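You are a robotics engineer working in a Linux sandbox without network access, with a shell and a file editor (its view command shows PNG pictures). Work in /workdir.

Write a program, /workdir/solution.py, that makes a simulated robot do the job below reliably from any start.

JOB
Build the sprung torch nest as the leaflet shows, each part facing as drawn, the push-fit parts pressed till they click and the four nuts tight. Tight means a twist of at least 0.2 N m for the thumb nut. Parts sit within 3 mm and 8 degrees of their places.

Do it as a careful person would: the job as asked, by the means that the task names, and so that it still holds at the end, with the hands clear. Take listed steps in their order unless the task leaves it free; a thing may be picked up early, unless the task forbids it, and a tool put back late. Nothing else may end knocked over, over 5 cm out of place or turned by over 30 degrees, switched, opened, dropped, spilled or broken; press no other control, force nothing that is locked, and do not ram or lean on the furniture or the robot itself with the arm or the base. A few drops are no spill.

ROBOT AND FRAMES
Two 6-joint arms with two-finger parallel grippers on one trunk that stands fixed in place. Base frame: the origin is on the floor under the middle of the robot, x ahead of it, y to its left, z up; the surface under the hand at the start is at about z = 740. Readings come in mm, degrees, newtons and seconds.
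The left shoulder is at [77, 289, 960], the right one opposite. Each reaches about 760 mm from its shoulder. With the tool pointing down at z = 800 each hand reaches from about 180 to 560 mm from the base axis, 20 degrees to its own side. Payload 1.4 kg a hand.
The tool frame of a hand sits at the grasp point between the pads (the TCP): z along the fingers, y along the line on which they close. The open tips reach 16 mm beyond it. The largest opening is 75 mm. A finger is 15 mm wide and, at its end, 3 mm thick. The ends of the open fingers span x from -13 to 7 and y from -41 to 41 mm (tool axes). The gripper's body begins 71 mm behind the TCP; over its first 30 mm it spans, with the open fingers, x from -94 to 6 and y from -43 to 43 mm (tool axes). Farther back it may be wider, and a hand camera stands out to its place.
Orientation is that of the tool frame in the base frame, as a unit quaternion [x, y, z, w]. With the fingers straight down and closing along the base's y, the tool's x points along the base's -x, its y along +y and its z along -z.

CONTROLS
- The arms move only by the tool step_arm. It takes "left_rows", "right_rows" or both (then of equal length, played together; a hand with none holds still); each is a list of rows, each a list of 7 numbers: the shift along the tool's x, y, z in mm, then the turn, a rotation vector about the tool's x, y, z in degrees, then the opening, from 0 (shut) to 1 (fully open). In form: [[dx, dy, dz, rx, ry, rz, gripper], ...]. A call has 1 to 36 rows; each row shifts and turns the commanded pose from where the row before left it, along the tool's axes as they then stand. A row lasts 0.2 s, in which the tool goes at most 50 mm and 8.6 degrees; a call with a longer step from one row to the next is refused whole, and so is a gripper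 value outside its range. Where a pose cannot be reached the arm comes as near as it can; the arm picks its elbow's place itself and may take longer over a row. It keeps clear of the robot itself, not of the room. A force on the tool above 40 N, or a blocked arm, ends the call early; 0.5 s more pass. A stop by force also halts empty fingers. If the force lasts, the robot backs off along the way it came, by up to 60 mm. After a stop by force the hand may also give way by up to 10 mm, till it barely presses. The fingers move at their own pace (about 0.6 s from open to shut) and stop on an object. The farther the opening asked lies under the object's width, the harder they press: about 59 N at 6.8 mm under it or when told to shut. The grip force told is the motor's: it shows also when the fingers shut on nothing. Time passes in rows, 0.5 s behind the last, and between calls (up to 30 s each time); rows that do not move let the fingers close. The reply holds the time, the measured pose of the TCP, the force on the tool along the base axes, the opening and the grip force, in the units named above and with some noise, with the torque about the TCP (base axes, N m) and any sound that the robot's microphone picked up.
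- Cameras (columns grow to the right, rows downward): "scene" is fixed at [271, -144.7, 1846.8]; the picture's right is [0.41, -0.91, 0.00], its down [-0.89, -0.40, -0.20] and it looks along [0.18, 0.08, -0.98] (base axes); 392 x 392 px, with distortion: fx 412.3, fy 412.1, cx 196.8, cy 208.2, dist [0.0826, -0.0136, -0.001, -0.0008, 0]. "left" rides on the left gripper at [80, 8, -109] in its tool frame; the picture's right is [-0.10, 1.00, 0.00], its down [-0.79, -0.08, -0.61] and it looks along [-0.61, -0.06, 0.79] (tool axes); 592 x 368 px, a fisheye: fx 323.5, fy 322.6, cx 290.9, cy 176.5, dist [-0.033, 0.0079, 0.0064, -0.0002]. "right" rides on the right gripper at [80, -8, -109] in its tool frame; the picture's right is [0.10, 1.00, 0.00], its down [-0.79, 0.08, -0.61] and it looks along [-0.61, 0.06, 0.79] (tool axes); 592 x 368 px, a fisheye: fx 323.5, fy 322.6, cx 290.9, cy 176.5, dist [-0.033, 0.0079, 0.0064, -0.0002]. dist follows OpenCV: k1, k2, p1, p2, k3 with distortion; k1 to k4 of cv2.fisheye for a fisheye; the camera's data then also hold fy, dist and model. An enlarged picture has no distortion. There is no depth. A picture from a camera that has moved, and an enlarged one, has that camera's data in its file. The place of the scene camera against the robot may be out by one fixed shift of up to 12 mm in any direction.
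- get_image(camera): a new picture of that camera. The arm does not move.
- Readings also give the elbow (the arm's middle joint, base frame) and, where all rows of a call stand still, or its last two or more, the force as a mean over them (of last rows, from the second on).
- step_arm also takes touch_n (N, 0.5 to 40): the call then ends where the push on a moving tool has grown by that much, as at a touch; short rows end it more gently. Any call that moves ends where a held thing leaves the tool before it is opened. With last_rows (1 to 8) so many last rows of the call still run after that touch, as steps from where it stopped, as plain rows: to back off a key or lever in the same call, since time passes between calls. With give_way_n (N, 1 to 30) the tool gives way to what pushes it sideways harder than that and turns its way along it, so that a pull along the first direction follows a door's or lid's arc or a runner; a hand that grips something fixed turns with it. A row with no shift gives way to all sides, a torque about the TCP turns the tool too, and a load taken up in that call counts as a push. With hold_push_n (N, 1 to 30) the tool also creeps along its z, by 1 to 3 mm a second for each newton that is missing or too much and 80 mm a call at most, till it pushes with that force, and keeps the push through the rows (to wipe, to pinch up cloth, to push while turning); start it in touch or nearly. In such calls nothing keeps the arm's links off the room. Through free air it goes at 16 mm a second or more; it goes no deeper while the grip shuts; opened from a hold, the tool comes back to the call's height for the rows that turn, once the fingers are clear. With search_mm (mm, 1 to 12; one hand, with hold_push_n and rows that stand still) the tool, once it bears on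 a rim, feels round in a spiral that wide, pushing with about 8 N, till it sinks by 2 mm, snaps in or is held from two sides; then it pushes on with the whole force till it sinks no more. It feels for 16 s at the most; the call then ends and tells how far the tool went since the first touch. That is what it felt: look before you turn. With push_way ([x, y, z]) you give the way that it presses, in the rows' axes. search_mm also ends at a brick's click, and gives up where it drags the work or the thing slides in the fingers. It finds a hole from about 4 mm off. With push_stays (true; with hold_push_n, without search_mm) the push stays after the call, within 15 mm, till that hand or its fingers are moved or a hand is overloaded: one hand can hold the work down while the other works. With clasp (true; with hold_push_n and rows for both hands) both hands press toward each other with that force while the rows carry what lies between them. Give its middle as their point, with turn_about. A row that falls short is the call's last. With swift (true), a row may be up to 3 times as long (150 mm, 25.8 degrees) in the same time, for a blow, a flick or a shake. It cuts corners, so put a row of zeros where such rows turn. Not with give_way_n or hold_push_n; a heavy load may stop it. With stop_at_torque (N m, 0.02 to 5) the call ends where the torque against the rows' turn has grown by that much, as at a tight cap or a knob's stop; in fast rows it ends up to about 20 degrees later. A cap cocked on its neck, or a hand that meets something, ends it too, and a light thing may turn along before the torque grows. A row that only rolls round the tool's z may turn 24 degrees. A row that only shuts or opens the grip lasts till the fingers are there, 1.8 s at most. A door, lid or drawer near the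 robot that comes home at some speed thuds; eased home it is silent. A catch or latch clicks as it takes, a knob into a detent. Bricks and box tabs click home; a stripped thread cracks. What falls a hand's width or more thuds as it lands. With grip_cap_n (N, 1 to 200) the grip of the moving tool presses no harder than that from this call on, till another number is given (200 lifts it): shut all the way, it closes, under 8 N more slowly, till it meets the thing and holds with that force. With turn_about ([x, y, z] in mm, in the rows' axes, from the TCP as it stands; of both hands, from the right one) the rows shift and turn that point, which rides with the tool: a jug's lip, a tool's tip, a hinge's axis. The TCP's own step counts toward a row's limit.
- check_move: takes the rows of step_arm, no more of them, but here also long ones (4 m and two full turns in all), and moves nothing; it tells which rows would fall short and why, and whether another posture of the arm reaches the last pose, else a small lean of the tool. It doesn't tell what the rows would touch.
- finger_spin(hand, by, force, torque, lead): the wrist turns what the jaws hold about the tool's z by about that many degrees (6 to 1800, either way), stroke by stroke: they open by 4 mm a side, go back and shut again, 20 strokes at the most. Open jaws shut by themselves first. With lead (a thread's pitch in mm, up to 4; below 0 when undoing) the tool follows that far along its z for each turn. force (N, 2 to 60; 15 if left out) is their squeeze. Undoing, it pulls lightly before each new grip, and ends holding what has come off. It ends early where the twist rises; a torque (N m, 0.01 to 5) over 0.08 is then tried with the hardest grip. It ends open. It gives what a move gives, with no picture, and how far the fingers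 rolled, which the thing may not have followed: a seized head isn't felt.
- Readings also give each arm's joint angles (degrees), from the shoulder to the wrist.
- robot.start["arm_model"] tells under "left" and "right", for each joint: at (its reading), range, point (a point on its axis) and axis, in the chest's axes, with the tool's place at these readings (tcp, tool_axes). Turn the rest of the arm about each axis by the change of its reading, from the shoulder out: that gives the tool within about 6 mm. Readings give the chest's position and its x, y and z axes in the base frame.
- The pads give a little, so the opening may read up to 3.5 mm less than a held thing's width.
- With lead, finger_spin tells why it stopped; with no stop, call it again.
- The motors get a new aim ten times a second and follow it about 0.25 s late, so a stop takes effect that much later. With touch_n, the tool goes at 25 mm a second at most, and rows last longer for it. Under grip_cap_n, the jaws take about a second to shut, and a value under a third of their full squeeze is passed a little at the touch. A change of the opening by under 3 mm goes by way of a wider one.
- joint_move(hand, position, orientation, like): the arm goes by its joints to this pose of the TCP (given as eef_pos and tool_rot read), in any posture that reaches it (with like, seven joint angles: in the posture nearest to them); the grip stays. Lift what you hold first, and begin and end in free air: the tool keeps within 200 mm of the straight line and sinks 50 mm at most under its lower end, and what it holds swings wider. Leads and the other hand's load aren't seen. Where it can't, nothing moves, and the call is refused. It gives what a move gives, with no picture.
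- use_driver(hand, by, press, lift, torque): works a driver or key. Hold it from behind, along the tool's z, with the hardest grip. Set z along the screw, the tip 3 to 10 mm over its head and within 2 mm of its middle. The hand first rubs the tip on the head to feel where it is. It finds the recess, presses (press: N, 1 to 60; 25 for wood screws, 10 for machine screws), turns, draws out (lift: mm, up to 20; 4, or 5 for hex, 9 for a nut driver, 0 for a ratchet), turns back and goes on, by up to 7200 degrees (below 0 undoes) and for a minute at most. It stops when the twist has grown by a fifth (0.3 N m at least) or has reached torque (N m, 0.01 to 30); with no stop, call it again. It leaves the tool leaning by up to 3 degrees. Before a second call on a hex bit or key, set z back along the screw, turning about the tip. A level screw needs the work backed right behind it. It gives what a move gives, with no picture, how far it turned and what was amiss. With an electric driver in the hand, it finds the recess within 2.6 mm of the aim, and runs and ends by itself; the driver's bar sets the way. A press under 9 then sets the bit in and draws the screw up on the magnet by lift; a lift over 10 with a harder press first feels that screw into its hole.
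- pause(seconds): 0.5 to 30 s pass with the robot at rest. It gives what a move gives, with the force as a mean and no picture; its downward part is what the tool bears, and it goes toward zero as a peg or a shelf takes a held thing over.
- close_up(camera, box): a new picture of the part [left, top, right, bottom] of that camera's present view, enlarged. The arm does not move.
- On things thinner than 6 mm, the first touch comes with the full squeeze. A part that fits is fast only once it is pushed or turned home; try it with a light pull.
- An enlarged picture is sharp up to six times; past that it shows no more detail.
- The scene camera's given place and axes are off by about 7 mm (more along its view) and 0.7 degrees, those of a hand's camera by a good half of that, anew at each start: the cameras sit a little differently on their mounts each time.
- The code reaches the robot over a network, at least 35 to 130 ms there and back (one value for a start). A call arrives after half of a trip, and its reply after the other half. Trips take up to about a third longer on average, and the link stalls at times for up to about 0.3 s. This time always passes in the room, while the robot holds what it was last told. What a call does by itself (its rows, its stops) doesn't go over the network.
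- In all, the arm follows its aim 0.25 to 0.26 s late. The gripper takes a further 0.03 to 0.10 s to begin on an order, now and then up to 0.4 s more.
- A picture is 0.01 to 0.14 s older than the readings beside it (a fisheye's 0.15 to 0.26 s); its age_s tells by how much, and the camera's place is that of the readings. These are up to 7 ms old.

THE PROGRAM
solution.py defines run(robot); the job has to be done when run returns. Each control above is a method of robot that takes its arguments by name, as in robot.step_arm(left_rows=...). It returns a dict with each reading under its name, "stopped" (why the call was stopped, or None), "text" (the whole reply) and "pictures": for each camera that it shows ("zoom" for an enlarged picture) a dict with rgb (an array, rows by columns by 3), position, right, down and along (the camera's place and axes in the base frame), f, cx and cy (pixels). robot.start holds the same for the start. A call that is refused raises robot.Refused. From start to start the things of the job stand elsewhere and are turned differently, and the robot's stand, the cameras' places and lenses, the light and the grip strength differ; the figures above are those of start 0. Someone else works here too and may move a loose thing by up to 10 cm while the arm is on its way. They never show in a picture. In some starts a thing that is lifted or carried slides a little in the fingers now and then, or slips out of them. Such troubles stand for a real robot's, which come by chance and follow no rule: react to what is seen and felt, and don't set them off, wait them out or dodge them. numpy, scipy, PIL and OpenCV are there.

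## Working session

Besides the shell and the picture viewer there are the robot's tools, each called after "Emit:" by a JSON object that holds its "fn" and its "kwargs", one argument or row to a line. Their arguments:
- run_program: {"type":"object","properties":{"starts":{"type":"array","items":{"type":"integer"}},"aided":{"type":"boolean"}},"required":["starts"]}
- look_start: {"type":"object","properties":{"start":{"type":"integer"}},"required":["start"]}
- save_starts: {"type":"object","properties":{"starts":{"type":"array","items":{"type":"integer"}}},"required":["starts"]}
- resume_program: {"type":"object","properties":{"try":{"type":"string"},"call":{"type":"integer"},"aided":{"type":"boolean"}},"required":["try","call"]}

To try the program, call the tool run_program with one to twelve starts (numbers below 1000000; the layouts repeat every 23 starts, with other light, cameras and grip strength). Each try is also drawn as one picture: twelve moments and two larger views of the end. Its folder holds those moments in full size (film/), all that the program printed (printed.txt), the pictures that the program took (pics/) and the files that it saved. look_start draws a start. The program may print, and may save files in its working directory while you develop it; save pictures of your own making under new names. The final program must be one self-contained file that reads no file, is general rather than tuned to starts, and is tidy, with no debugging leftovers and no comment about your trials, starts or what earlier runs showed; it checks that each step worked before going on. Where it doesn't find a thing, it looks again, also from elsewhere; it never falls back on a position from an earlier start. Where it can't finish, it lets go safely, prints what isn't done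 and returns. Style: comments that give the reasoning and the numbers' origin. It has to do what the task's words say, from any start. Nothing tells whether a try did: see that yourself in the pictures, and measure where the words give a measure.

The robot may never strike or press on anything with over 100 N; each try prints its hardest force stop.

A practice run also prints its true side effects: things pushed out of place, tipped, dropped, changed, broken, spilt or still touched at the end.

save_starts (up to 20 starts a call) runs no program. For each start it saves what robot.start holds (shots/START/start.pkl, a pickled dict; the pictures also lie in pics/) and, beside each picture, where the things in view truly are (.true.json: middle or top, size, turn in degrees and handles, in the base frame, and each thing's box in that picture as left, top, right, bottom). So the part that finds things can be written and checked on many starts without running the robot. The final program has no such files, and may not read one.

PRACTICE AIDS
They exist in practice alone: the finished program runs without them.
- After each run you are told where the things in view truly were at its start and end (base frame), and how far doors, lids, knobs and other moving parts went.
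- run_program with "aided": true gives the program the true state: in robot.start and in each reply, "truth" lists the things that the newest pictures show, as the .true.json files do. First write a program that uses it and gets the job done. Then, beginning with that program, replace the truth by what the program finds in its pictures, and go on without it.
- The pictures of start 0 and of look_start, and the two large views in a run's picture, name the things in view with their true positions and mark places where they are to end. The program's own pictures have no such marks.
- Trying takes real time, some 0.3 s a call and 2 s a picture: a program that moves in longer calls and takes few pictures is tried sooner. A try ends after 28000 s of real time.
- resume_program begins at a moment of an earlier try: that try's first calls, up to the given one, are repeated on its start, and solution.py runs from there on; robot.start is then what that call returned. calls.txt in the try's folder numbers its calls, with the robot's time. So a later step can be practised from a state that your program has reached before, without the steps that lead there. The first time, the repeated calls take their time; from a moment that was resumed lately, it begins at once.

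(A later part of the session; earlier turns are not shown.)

```bash
cd /workdir; cat src/70_see.py
```

```text
# ---------------------------------------------------------------- finding things

def likeness(hues, hue):
    """How well colours match a part's, 0 to 1. A colour is given against the bench's as the
    logarithms of red over green, of blue over green, and of green."""
    red, blue, bright = np.moveaxis(hues, -1, 0)
    if hue is None:                     # white: 0.06 redder than the mint bench, and no darker
        return np.clip((red - 0.02) / 0.025, 0, 1) * np.clip((bright + 0.25) / 0.2, 0, 1) * (red < 0.2) * (blue > -0.08)
    off = np.abs(wrap(np.degrees(np.arctan2(blue, red)) - hue))
    band = 7 if -90 < hue < -60 else 14         # brass and yellow lie only 10 degrees apart
    return np.clip((np.hypot(red, blue) - 0.12) / 0.15, 0, 1) * np.clip(2 - 2 * off / band, 0, 1)


def bareness(hues):
    return np.clip((0.05 - hues[..., 0]) / 0.02, 0, 1) * (np.hypot(hues[..., 0], hues[..., 1]) < 0.1)


def log_colours(view):
    L = np.log(view.rgb + 8)
    return np.dstack([L[..., 0] - L[..., 1], L[..., 2] - L[..., 1], L[..., 1]])


class Shot:
    """A hand camera's whole picture, with the posture in which it was taken."""

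    def __init__(self, arm, pic):
        self.arm, self.q, self.view = arm, arm.q.copy(), View(pic)
        self.fingers = gripper_shape(arm.width), inv(arm.mount())
        self.veil = np.where(self.view.silhouette(*self.fingers, 5), 0, 1e4).astype(np.float32)     # how far each pixel can see

    def camera(self, x=None):
        return self.arm.tool(self.q, x) @ self.arm.mount(x)

    def read(self, P, image):
        """An image's values where these points of the room show, and which of them do show."""
        Y = apply(inv(self.camera()), P)
        u = self.view.pixel(Y)
        shown = self.view.inside(u) & (Y[..., 2] > 20) & (View.sample(self.veil, u) > np.linalg.norm(Y, axis=-1))
        return View.sample(image, u), shown

    def shows(self, shape, T):
        """The share of a thing's edges that lie in the picture and not behind the hand."""
        return self.read(apply(T, shape.edges[::20, :3]), self.view.rgb)[1].mean()

    def hues(self):
        """Colours against the bench's, which fills most of the space in front of the robot.
        Brightness is taken against the bench nearby, as lamps and shadows vary it."""
        hues = log_colours(self.view)
        values, shown = self.read(plane(300, 700, -300, 300, 12, 0), hues)
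        hues -= np.median(values[shown], 0)
        bare = ((np.hypot(hues[..., 0], hues[..., 1]) < 0.05) & (hues[..., 2] > -0.5)).astype(np.float32)
        hues[..., 2] -= cv2.GaussianBlur(hues[..., 2] * bare, (0, 0), 15) / (cv2.GaussianBlur(bare, (0, 0), 15) + 0.01)
        return hues

    def search(self, shape, T, span, cover=(), scales=(1,), best=2):
        """The best fit of a large thing that may be far from T."""
        fits, cover = [], [self.fingers] + [(s, inv(self.camera()) @ W) for s, W in cover]
        for scale in scales:
            start = inv(self.camera()) @ T
            start[:3, 3] *= scale
            fits += [refine([self.view], shape, S, [30, 30, 30, 6, 6, 6], cover, 8) for S in slide(self.view, shape, start, span, cover, best)]
        return max(fits, key=lambda f: f.share)


def plane(x0, x1, y0, y1, step, height):
    X, Y = np.meshgrid(np.arange(x0, x1, step), np.arange(y0, y1, step), indexing="ij")
    return np.stack([X, Y, np.full(X.shape, TABLE + height)], -1)


class Map:
    """The bench from above as a set of pictures shows it, as far as the arms reach."""
    CELL = 4.0
    AREA = (200, 840, -540, 440, CELL)

    def __init__(self, shots):
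        self.shots, self.grid = shots, plane(*self.AREA, 0)
        self.hues, self.layers = [s.hues() for s in shots], {}

    def hide(self, shape, T):
        """What lies behind a large thing is unknown, not absent."""
        for shot in self.shots:
            S = inv(shot.camera()) @ T
            nearest = np.linalg.norm(apply(S, np.vstack(shape.skins)), axis=1).min()
            np.minimum(shot.veil, nearest, out=shot.veil, where=shot.view.silhouette(shape, S, 2))
        self.layers = {}

    def layer(self, height, measure):
        """The mean of a measure of colour over the pictures that show each cell; near ones count more."""
        if height not in self.layers:
            P = self.grid + UP * height
            reads = [s.read(P, hues) for s, hues in zip(self.shots, self.hues)]
            self.layers[height] = [(values, shown * 300 ** 2 / ((P - s.camera()[:3, 3]) ** 2).sum(-1))
                                   for s, (values, shown) in zip(self.shots, reads)]
        seen = self.layers[height]
        return (sum(measure(values) * w for values, w in seen) / (sum(w for _, w in seen) + 0.15)).astype(np.float32)

    def mean_over(self, layer, inside):
        """The layer's mean over the region inside(x, y) round each cell."""
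        k = np.arange(-38, 39) * self.CELL
        region = inside(*np.meshgrid(k, k, indexing="ij")).astype(np.float32)
        return cv2.filter2D(layer, -1, region / region.sum(), borderType=cv2.BORDER_CONSTANT)

    @staticmethod
    def peaks(score, apart, most):
        tops = np.argwhere(score >= cv2.dilate(score, np.ones((apart, apart))))
        return sorted(map(tuple, tops), key=lambda k: -score[k])[:most]

    def slabs(self, most):
        """Likely poses of the base and the plate: dark oblongs with bright bench round them."""
        dark = self.layer(8, lambda hues: np.clip(-(hues[..., 2] + 0.35) / 0.15, -1, 1))
        yaws, scores = np.arange(0, 180, 6), []
        for yaw in np.radians(yaws):
            def out(x, y):
                return np.maximum(np.abs(x * math.cos(yaw) + y * math.sin(yaw)) - 105, np.abs(y * math.cos(yaw) - x * math.sin(yaw)) - 50)
            scores.append(self.mean_over(dark, lambda x, y: out(x, y) < 0) - self.mean_over(dark, lambda x, y: np.abs(out(x, y) - 24) < 12))
        scores = np.array(scores)
        return [pose(self.grid[k], yaw=yaws[scores[(slice(None), *k)].argmax()]) for k in self.peaks(scores.max(0), 19, most)]

    def candidates(self, kind):
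        """Likely places of a small part, best first: its colour stands there at all its heights,
        has bare bench round it and has the part's outline."""
        r, white = min(kind.radius, np.nanmin(kind.widths) / 2 + 2), kind.hue is None
        inner = r - 7 if kind is RING else 0
        heights = {TUBE: (12, 22, 45, 70), BUSH: (12,), SWITCH: (6, 12)}.get(kind, [z for z in (6, 12, 22) if z < kind.height])
        layers = [self.layer(z, lambda hues: likeness(hues, kind.hue)) for z in heights]
        score = np.min([self.mean_over(m, lambda x, y: (np.hypot(x, y) >= inner) & (np.hypot(x, y) <= r)) for m in layers], 0)

        def round_about(layer, way=0, wide=180):
            return self.mean_over(layer, lambda x, y: (np.abs(np.hypot(x, y) - kind.radius - 13) < 6)
                                  & (np.abs(wrap(np.degrees(np.arctan2(y, x)) - way)) <= wide))
        # A wall or a neighbour may fill a quarter of the surroundings.
        alike = np.sort([round_about(layers[0], way, 23) for way in range(0, 360, 45)], 0)[:6].mean(0)
        bare = round_about(self.layer(6, bareness)) / (round_about(self.layer(6, lambda hues: 1)) + 0.01)
        score = (score - alike * (1.5 if kind is BUSH else 0.5)) * np.clip((bare - 0.15) / 0.3, 0, 1)
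        # The look-alikes (another kit's caps and washers, the walls, the leaflet) match by a little less than this.
        least = {RED: 0.68, BLUE: 0.68, RING: 0.6, TUBE: 0.52, BUSH: 0.61}.get(kind, 0.3)
        found = [((self.edge_match if white else self.colour_match)(kind, pose(self.grid[k])), k)
                 for k in self.peaks(score, 1 + 2 * int(kind.radius / 3), len(kind.seats) + 4 + 7 * white) if score[k] > (0.3 if white else 0.18)]
        log(kind.name, [(round(float(m), 2), round(float(score[k]), 2), self.grid[k][:2]) for m, k in found])  #D
        return [pose(self.grid[k]) for match, k in sorted(found, key=lambda c: -c[0] ** 2 * score[c[1]]) if match > least]

    def showing(self, kind, T):
        """The pictures in which a part at T would show, nearest first, each with its pose, its pixels and the hidden ones."""
        for shot, hues in sorted(zip(self.shots, self.hues), key=lambda pair: norm((pair[0].camera() - T)[:3, 3])):
            S = inv(shot.camera()) @ T
            mask, hidden = shot.view.silhouette(kind.shape, S), shot.veil < norm(apply(S, UP * kind.height / 2))
            if mask.sum() >= 60 and (mask & hidden).sum() < 0.25 * mask.sum():
                yield shot, hues, S, mask, hidden

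    def edge_match(self, kind, T):
        """The share of a white part's edges that the best two pictures show; its colour is also the walls'."""
        shares = []
        for shot, _, S, _, _ in itertools.islice((s for s in self.showing(kind, T) if s[0].shows(kind.shape, T) > 0.6), 4):
            near = slide(shot.view, kind.shape, S, 8, [shot.fingers])[0]
            shares.append(refine([shot.view], kind.shape, near, [8, 8, 2, 1, 1, 0.1], [shot.fingers], 2, S).share)
        return float(np.mean(sorted(shares + [0.35])[-2:]))

    def colour_match(self, kind, T):
        """The intersection over the union of a part's outline with its colour, in the best three pictures."""
        scores = []
        for shot, hues, _, mask, hidden in self.showing(kind, T):
            x, y, w, h = cv2.boundingRect(mask.astype(np.uint8))
            window = np.s_[max(0, y - 7):y + h + 7, max(0, x - 7):x + w + 7]
            colour = ((likeness(hues[window], kind.hue) > 0.4) & ~hidden[window]).astype(np.float32)
            common = cv2.matchTemplate(colour, mask[y:y + h, x:x + w].astype(np.float32), cv2.TM_CCORR).max()
            scores.append(common / (mask.sum() + colour.sum() - common))
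        return float(np.mean(sorted(scores)[-3:])) if scores else 0.3


class Eyes:
    # Viewpoints for the left hand (place, heading, tilt), mirrored for the right. They stay 190 mm over
    # the bench and no farther out than the shoulders, as nothing is known yet of walls or tall things.
    TOUR = [((300, 240, 950), 0, 3), ((480, 240, 965), 0, 15), ((430, 170, 930), -45, 25), ((490, 60, 965), -15, 22), ((330, 50, 950), -15, 8)]
    DETOUR = [((275, 110, 930), -15, -8), ((400, 130, 930), 45, 8), ((510, 150, 930), 25, 20), ((515, 240, 930), -15, 14),
              ((420, 270, 935), -30, 0), ((330, 250, 930), -70, 0)]

    def __init__(self, robot, arms, bench, go):
        self.robot, self.arms, self.bench, self.belief, self.go = robot, arms, bench, bench.belief, go
        self.lens = {arm: View(robot.start["pictures"][arm.side]) for arm in arms}

    def shot(self, arm):
        return Shot(arm, arm.listen(self.robot.get_image(camera=arm.side))["pictures"][arm.side])

    def zoom(self, arm, P, margin):
        """An enlarged picture of these points of the room; 100 pixels give the most detail there is."""
        lens = self.lens[arm]
        u = lens.pixel(apply(inv(arm.camera()), P))
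        side = int(np.clip(np.ptp(u, axis=0).max() + 2 * margin, 100, lens.size[1]))
        left, top = np.clip((u.min(0) + u.max(0) - side) / 2, 0, lens.size - side).astype(int).tolist()
        return View(arm.listen(self.robot.close_up(camera=arm.side, box=[left, top, left + side, top + side]))["pictures"]["zoom"])

    def cover(self, arm, skip=None, held=None, grip=None):
        """What may stand in front of a thing, in the camera's frame."""
        C = inv(arm.camera())
        others = [(shape, C @ T) for shape, T in self.bench.standing(held) if shape is not skip[0] or norm(T - skip[1]) > 1e-6]
        others = [(shape, T) for shape, T in others if norm(T[:3, 3]) < norm((C @ skip[1])[:3, 3]) + 130]
        return others + [(gripper_shape(arm.width), inv(arm.mount()))] + ([(held.kind.shape, inv(arm.mount()) @ grip)] if held else [])

    def tour(self, views):
        shots = []
        for arm, side in zip(self.arms, (1, -1)):
            for (x, y, z), heading, tilt in views:
                self.go(arm, pose((x, side * y, z), attitude(side * heading, tilt)), arm.FULL)
                shots.append(self.shot(arm))
        return shots

    def survey(self):
        """Calibrates both arms and finds the kit."""
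        for arm in self.arms:
            view, fingers, T = self.lens[arm], gripper_shape(arm.width), inv(arm.mount())
            fits = [refine([view], fingers, S, [5, 5, 5, 0.3, 0.3, 0.3], (), 8, T) for S in slide(view, fingers, T, 35, (), 4)]
            self.belief.learn(lambda x: inv(arm.mount(x)), max(fits, key=lambda f: f.share))
        shots = self.tour(self.TOUR)
        if not self.calibrate(shots):
            shots += self.tour(self.DETOUR)
            if not self.calibrate(shots):
                raise Trouble("the nest base is not to be seen")
        self.find_front(shots)
        if not self.take_stock(shots):
            self.take_stock(shots + self.tour(self.DETOUR))

    def survey_again(self, near=None):
        """Finds the nest and the loose parts anew, after something was not where it had been, near this point."""
        shots = []
        for arm, T in [] if near is None else self.bench.viewpoints(near)[:3]:
            self.go(arm, T, arm.FULL)
            shots.append(self.shot(arm))
        shots += self.tour(self.TOUR)
        self.find_nest(shots)
        known = [t for t in self.bench.things if not t.fitted]
        self.bench.things[:] = [t for t in self.bench.things if t.fitted]
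        if not self.take_stock(shots, known):
            self.take_stock(shots + self.tour(self.DETOUR))

    def find_nest(self, shots):
        """Looks for the nest where it was, then up to 110 mm round about."""
        shape, W = self.bench.nest, self.belief.base()
        shots = sorted(shots, key=lambda s: -s.shows(shape, W))[:2]
        for moves in [(0, 0, 0)], itertools.product((-75, 0, 75), (-75, 0, 75), (-15, 0, 15)):
            fits = []
            for x, y, yaw in moves:
                B = W @ pose((x, y, 0), yaw=yaw)
                cover = [(t.kind.shape, B @ t.T) for t in self.bench.things if t.fitted and t not in self.bench.members]
                fits += [(shot, shot.search(shape, B, 45, cover, best=1)) for shot in shots]
            shot, fit = max(fits, key=lambda f: f[1].share * f[0].shows(shape, f[0].camera() @ f[1].T))
            B = shot.camera() @ fit.T
            log('nest', round(fit.share, 2), mmdeg(inv(W) @ B))  #D
            # The plate hides many of the base's edges, so a poorer match counts if it lies where the nest was.
            if fit.share > min(0.5, 0.3 + 0.01 * norm((B - W)[:3, 3])):
                self.belief.put_base(B, (5, 5, 0.03))
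                return

    def learn_base(self, shot, fit, gate=40.0):
        return self.belief.learn(lambda x: inv(shot.camera(x)) @ self.belief.base(x), fit, gate)

    def calibrate(self, shots):
        """The base is a known shape on a level bench: each picture of it tells how that arm errs."""
        starts = []
        for arm in self.arms:
            own = [s for s in shots if s.arm is arm]
            tries = [(s, s.search(BASE, T, 40, scales=(0.93, 1, 1.07), best=1)) for T in Map(own).slabs(2)
                     for s in sorted(own, key=lambda s: -s.shows(BASE, T))[:2]]
            starts.append(max(tries, key=lambda t: t[1].share * t[0].shows(BASE, t[0].camera() @ t[1].T)))
        log('first fits', [f.share for _, f in starts])  #D
        if min(fit.share for _, fit in starts) < 0.6:           # the plate matches the base's edges by 0.45
            return False
        self.belief.put_base(starts[0][0].camera() @ starts[0][1].T, Belief.LOOSE)
        for first, fit in starts:
            if abs(wrap(yaw_of(first.camera() @ fit.T) - yaw_of(self.belief.base()))) > 90:
                fit = first.search(BASE, first.camera() @ fit.T @ pose(yaw=180), 4, best=1)
            self.learn_base(first, fit)
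            for shot in sorted((s for s in shots if s.arm is first.arm and s is not first), key=lambda s: -s.shows(BASE, self.belief.base())):
                self.belief.fade(shot.arm, math.inf)
                if shot.shows(BASE, self.belief.base()) > 0.6:
                    fit = shot.search(BASE, self.belief.base(), 25)
                    if fit.share > 0.55:
                        self.learn_base(shot, fit)
                    log('  base', shot.arm.side, round(fit.share, 2), round(self.belief.surprise))  #D
            self.belief.fade(first.arm, math.inf)
        return True

    def find_front(self, shots):
        """The front is the long side with the white label in its middle."""
        scores = []
        for B in (self.belief.base(), self.belief.base() @ pose(yaw=180)):
            ratios = []
            for shot in shots:
                eye = apply(inv(B), shot.camera()[:3, 3]) - [0, -52, 8]
                values, shown = shot.read(apply(B, [(x, -52, z) for x in np.linspace(-80, 80, 41) for z in (5, 8, 11)]), shot.view.tint[..., 0].copy())
                if -eye[1] > 0.25 * norm(eye) and shown.mean() > 0.9:
                    values = values.reshape(41, 3).max(1)
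                    ratios.append(np.median(values[15:26]) / np.median(np.r_[values[:8], values[-8:]]))
            scores.append(max(ratios) if ratios else 1.4)       # a side not seen may well be the one
        log('front', scores)  #D
        if scores[1] > scores[0]:
            self.belief.x[50] += math.pi

    def find_plate(self, chart):
        fits = []
        for T in chart.slabs(3):
            if norm(T[:3, 3] - self.belief.base()[:3, 3]) > 80:
                for shot in sorted(chart.shots, key=lambda s: -s.shows(PLATE.shape, T) / norm(s.camera()[:3, 3] - T[:3, 3]) ** 0.5)[:2]:
                    fits += [(shot, shot.search(PLATE.shape, T @ pose(yaw=a), 12, best=1)) for a in (0, 180)]
        shot, fit = max(fits, key=lambda f: f[1].share, default=(None, Fit(None)))
        if fit.share < 0.45:
            return []
        W = shot.camera() @ fit.T
        return [pose((*W[:2, 3], TABLE), yaw=yaw_of(W) + (0 if big_boss_side(shot.view, fit.T) > 0 else 180))]

    def take_stock(self, shots, known=()):
        """Enters the parts that these pictures show and that aren't listed yet. Those known from
        before stay where they were unless the pictures show enough others. True if none is missing."""
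        chart, things = Map(shots), self.bench.things
        for shape, T in self.bench.standing():
            chart.hide(shape, T)
        for kind in (PLATE, TUBE, RING, SENSOR, SWITCH, BUFFER, RED, BLUE, NUT, BUSH):      # large ones hide small ones
            missing = len(kind.seats) - sum(t.kind is kind for t in things)
            found = [Thing(kind, T) for T in ([] if not missing else self.find_plate(chart) if kind is PLATE else chart.candidates(kind))]
            for thing in found + [t for t in known if t.kind is kind]:
                T = thing.T
                if missing and (self.bench.gaps(T[None, :3, 3] + UP * 12)[0] > 8 or T[2, 3] > TABLE + 10):
                    things.append(thing)
                    thing.looked_at |= kind is PLATE
                    missing -= 1
                    if kind.radius > 19:
                        chart.hide(kind.shape, T)
        self.bench.fence_in()
        self.bench.sorted_out = False
        log('stock', [(t.kind.name, t.T[:2, 3]) for t in things])  #D
        return len(things) == sum(len(kind.seats) for kind in LEAFLET)

    def locate(self, arm, thing):
        """Measures a loose thing that the hand hovers over. False if it isn't where it should be."""
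        kind, C = thing.kind, arm.camera()
        prior, cover = inv(C) @ thing.T, self.cover(arm, (kind.shape, thing.T))
        rough = 1 if not thing.looked_at else 0.5
        if kind is PLATE:
            view = self.shot(arm).view
        else:
            view = self.zoom(arm, apply(thing.T, np.vstack(kind.shape.skins)), 36 * rough)
        span = 32 * rough * view.focal[0] / View.BARE
        starts = []
        for yaw in range(0, 360, 15) if kind in (SWITCH, SENSOR) and not thing.looked_at else (0,):
            for scale in (0.95, 1, 1.05) if kind.round and not thing.looked_at else (1,):
                T = prior @ pose(yaw=yaw)
                T[:3, 3] *= scale
                starts += [(S, score, T) for S, score in slide(view, kind.shape, T, span, cover[-1:], 1, True, 18)]
        slack = [15, 15, 3, 1, 1, 10 if kind in (SWITCH, SENSOR, PLATE) else 0.1]
        fits = [refine([view], kind.shape, S, slack, cover, 4, pose(prior[:3, 3], T[:3, :3])) for S, _, T in sorted(starts, key=lambda s: -s[1])[:8]]
        fit = max(fits, key=lambda f: f.share)
        lead = 0
        if kind in (SWITCH, SENSOR):    # their cases look alike from both ends; the roller or the connector decides
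            turned = refine([view], kind.shape, fit.T @ pose(yaw=180), slack, cover, 2)
            lead = fit.share - turned.share + thing.lead * thing.looked_at
            lead += lamp(view, fit.T) - lamp(view, turned.T) if kind is SENSOR else 0
            log('  facing', round(fit.share, 2), round(turned.share, 2), round(lead, 2))  #D
            fit = fit if lead > 0 else turned
        W = C @ fit.T
        log('locate', kind.name, np.array([f.share for f in fits]), W[:3, 3] - thing.T[:3, 3], 'z', round(W[2, 3] - TABLE, 1), 'yaw', round(yaw_of(W)), 'lean', round(lean_of(W), 1))  #D
        show('locate', view, [(kind.shape, fit.T, cover)], dict(kind=kind.name, C=C, prior=prior, T=fit.T, width=arm.width, mount=arm.mount()))  #D
        # A neighbour of another size fits only above or below the bench.
        if fit.share < 0.4 or abs(W[2, 3] - thing.T[2, 3]) > 8 or lean_of(W) > 5:
            return False
        thing.T = pose(W[:3, 3], yaw=yaw_of(W) if kind in (SWITCH, SENSOR, PLATE) else yaw_of(thing.T))
        thing.looked_at, thing.lead = True, abs(lead)
        return True

    def inspect(self, thing):
        """Measures a loose thing from high above, where the tube's slot shows whichever way it faces. False if it isn't found."""
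        kind, votes, edges = thing.kind, np.zeros(360), thing.kind.shape.edges[:, :3]
        for arm, T in self.bench.viewpoints(thing.T[:3, 3] + UP * 0.55 * kind.height)[:4]:
            self.go(arm, T, arm.FULL)
            thing.looked_at = False
            if not self.locate(arm, thing):
                continue
            if kind is not TUBE:
                return True
            view, prior = self.zoom(arm, apply(thing.T, edges[edges[:, 2] > 100]), 10), inv(arm.camera()) @ thing.T
            fits = [refine([view], kind.shape, S, [5, 5, 5, 1, 1, 0.1], (), 1.5) for S in [prior] + slide(view, kind.shape, prior, 24, (), 2)]
            votes += np.roll(notches(view, max(fits, key=lambda f: f.share).T), round(yaw_of(thing.T)))
            best = votes.argmax()
            rival = np.roll(votes, -best)[12:-12].max()
            log('slot', best, round(votes[best], 1), round(rival, 1))  #D
            if votes[best] > 4 + 2.5 * rival:
                thing.T = pose(thing.T[:3, 3], yaw=best)
                return True
        return False

    def in_hand(self, arm, thing, grip, views=None, touching=False):
        """Where the held thing sits in the tool's frame; it may have slid between the pads."""
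        kind, M = thing.kind, inv(arm.mount())
        views = views or [self.shot(arm).view if kind is PLATE else self.zoom(arm, apply(arm.tool() @ grip, np.vstack(kind.shape.skins)), 12)]
        cover, prior = [(gripper_shape(arm.width), M)], M @ grip
        if kind is PLATE:
            fit = find_near(views[-1], kind.shape, prior, [10, 10, 10, 4, 4, 4], cover)
        else:
            fits, down = [], -inv(arm.camera())[:3, 2]
            for slid in np.arange(0, kind.height / 3, 6):       # the longer the part, the farther it can slide and stay
                starts = [middle := shifted(prior, slid * down)]
                for scale in (0.97, 1, 1.03):
                    starts += slide(views[0], kind.shape, pose(scale * middle[:3, 3], prior[:3, :3]), 9 * views[0].focal[0] / View.BARE, cover, 2, steps=14)
                # The part stood upright when it was grasped, which tells its turn better than a grazing view does.
                fits += [refine(views, kind.shape, S, [3, 3, 3, 0.5, 0.5, 0.5], cover, 2, middle) for S in starts]
                fit = max(fits, key=lambda f: f.share - 0.012 * min(10, norm((f.T - prior)[:3, 3])))
                if fit.share > 0.62:
                    break
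            # A socket's edges spoil the measure of distance, so the old one stands unless the part has slid.
            if touching and norm(np.cross(unit(prior[:3, 3]), fit.T[:3, 3])) < 1.2:
                fit.T[:3, 3] *= norm(prior[:3, 3]) / norm(fit.T[:3, 3])
        log('in hand', kind.name, round(fit.share, 2), mmdeg(inv(grip) @ inv(M) @ fit.T))  #D
        show('hand', views[0], [(kind.shape, fit.T, cover)], dict(kind=kind.name, C=arm.camera(), prior=M @ grip, T=fit.T, width=arm.width, mount=arm.mount()))  #D
        return inv(M) @ fit.T if fit.share > 0.35 else None

    def sight(self, arm, spot, held=None, grip=None, touching=False):
        """Measures the nest from where the hand is, with a close look at these points of it.
        Gives the pictures and the held thing's pose in the tool's frame."""
        arm.rest()
        shot, W, shape = self.shot(arm), self.belief.base(), self.bench.nest
        P = apply(W, spot)
        if held and held.kind is not PLATE:
            skin = np.vstack(held.kind.shape.skins)
            P = np.vstack([P, apply(arm.tool() @ grip, skin[skin[:, 2] < 40])])
        views = [self.zoom(arm, P, 12), shot.view]
        if held:
            grip = self.in_hand(arm, held, grip, views if held.kind.radius > 19 else views[:1], touching)
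            if grip is None:
                raise Missing(f"the {held.kind.name} is not as it was between the fingers")
        cover, prior = self.cover(arm, (shape, W), held, grip), inv(arm.camera()) @ W
        fit = find_near(shot.view, shape, prior, [6, 6, 4, 1.5, 1.5, 1.5], cover)
        fit = max((refine(views, shape, fit.T, [6, 6, 4, 1.5, 1.5, 1.5], cover, reach, prior) for reach in (1.2, 3)), key=lambda f: f.share)
        log('sight', round(fit.share, 2), mmdeg(inv(prior) @ fit.T))  #D
        show('sight', views[1], [(shape, fit.T, cover)], dict(T=fit.T)); show('sightz', views[0], [(shape, fit.T, cover)])  #D
        # Dark edges on dark leave a true match as low as 0.35; a false one that good lies farther off.
        if fit.share < 0.3 + 0.01 * norm((fit.T - prior)[:3, 3]):
            raise Missing("the nest is not where it was")
        self.belief.loosen(0.3, 0.1)
        self.learn_base(shot, fit, math.inf)
        log('  surprise', round(self.belief.surprise), mmdeg(inv(inv(arm.camera()) @ self.belief.base()) @ fit.T))  #D
        return views, grip

    def examine(self, arm, thing):
        """How far a fitted part is from where it should be, as a pose in its own frame; None if it isn't there."""
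        kind = thing.kind
        views, _ = self.sight(arm, apply(thing.T, np.vstack(kind.shape.skins)))
        views = views if kind.radius > 19 else views[:1]
        prior, cover = inv(arm.camera()) @ self.bench.where(thing), self.cover(arm, (kind.shape, self.bench.where(thing)))
        fits = []
        for aside in (1.5 if kind is PLATE else 0.4, 2.0):      # at first the post or socket is trusted to centre it
            for z in (0, -2, 2, 4, 6.5):
                S = prior @ pose(UP * z)
                S = slide(views[0], kind.shape, S, 6 * views[0].focal[0] / View.BARE, cover, steps=14)[0] if aside == 2 else S
                fits.append(refine(views, kind.shape, S, [aside, aside, 4, 1, 1, 0.1 if kind.round else 1.5], cover, 2.5, prior))
            fit = max(fits, key=lambda f: f.share)
            if fit.share > 0.6:
                break
        log('examine', kind.name, round(fit.share, 2), mmdeg(inv(prior) @ fit.T))  #D
        show('examine', views[0], [(kind.shape, fit.T, cover)], dict(kind=kind.name, C=arm.camera(), prior=prior, T=fit.T, width=arm.width, mount=arm.mount()))  #D
        return inv(prior) @ fit.T if fit.share > 0.4 else None


def big_boss_side(view, T):
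    """Positive if the plate's wider boss is at +x of its pose T: only it is bright 19.5 mm from its middle."""
    a = np.linspace(0, 2 * math.pi, 24, endpoint=False)
    ring = np.c_[19.5 * np.cos(a), 19.5 * np.sin(a), np.full(24, 16.5)]
    right, left = (View.sample(view.tint, view.pixel(apply(T, ring + [x, 0, 0])))[:, 0] for x in (52, -52))
    return np.percentile(right, 30) - np.percentile(left, 30)


def lamp(view, T):
    """How red the sensor's yellow top is where its pose T puts the lamp, beside the connector's end."""
    rgb = View.sample(view.rgb, view.pixel(apply(T, plane(-11.5, -6, -17.5, -12, 0.5, 17.2 - TABLE))))
    return np.percentile((rgb[..., 0] - rgb[..., 1]) / (rgb[..., 0] + rgb[..., 1] + 16), 90)


def notches(view, T):
    """For each whole degree of the tube's turn from its pose T, how well the rim shows the slot there:
    the rim's even colour breaks off and comes back 35 degrees on."""
    a = np.radians(np.arange(360))
    rim = np.mean([View.sample(view.tint, view.pixel(apply(T, np.c_[r * np.sin(a), -r * np.cos(a), np.full(360, TUBE_TOP)])))
                   for r in (18.8, 19.3, 19.8)], 0)
    step = np.linalg.norm(np.roll(rim, -2, 0) - np.roll(rim, 2, 0), axis=1)
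    return np.sqrt(np.roll(step, 17) * np.roll(step, -17))
```

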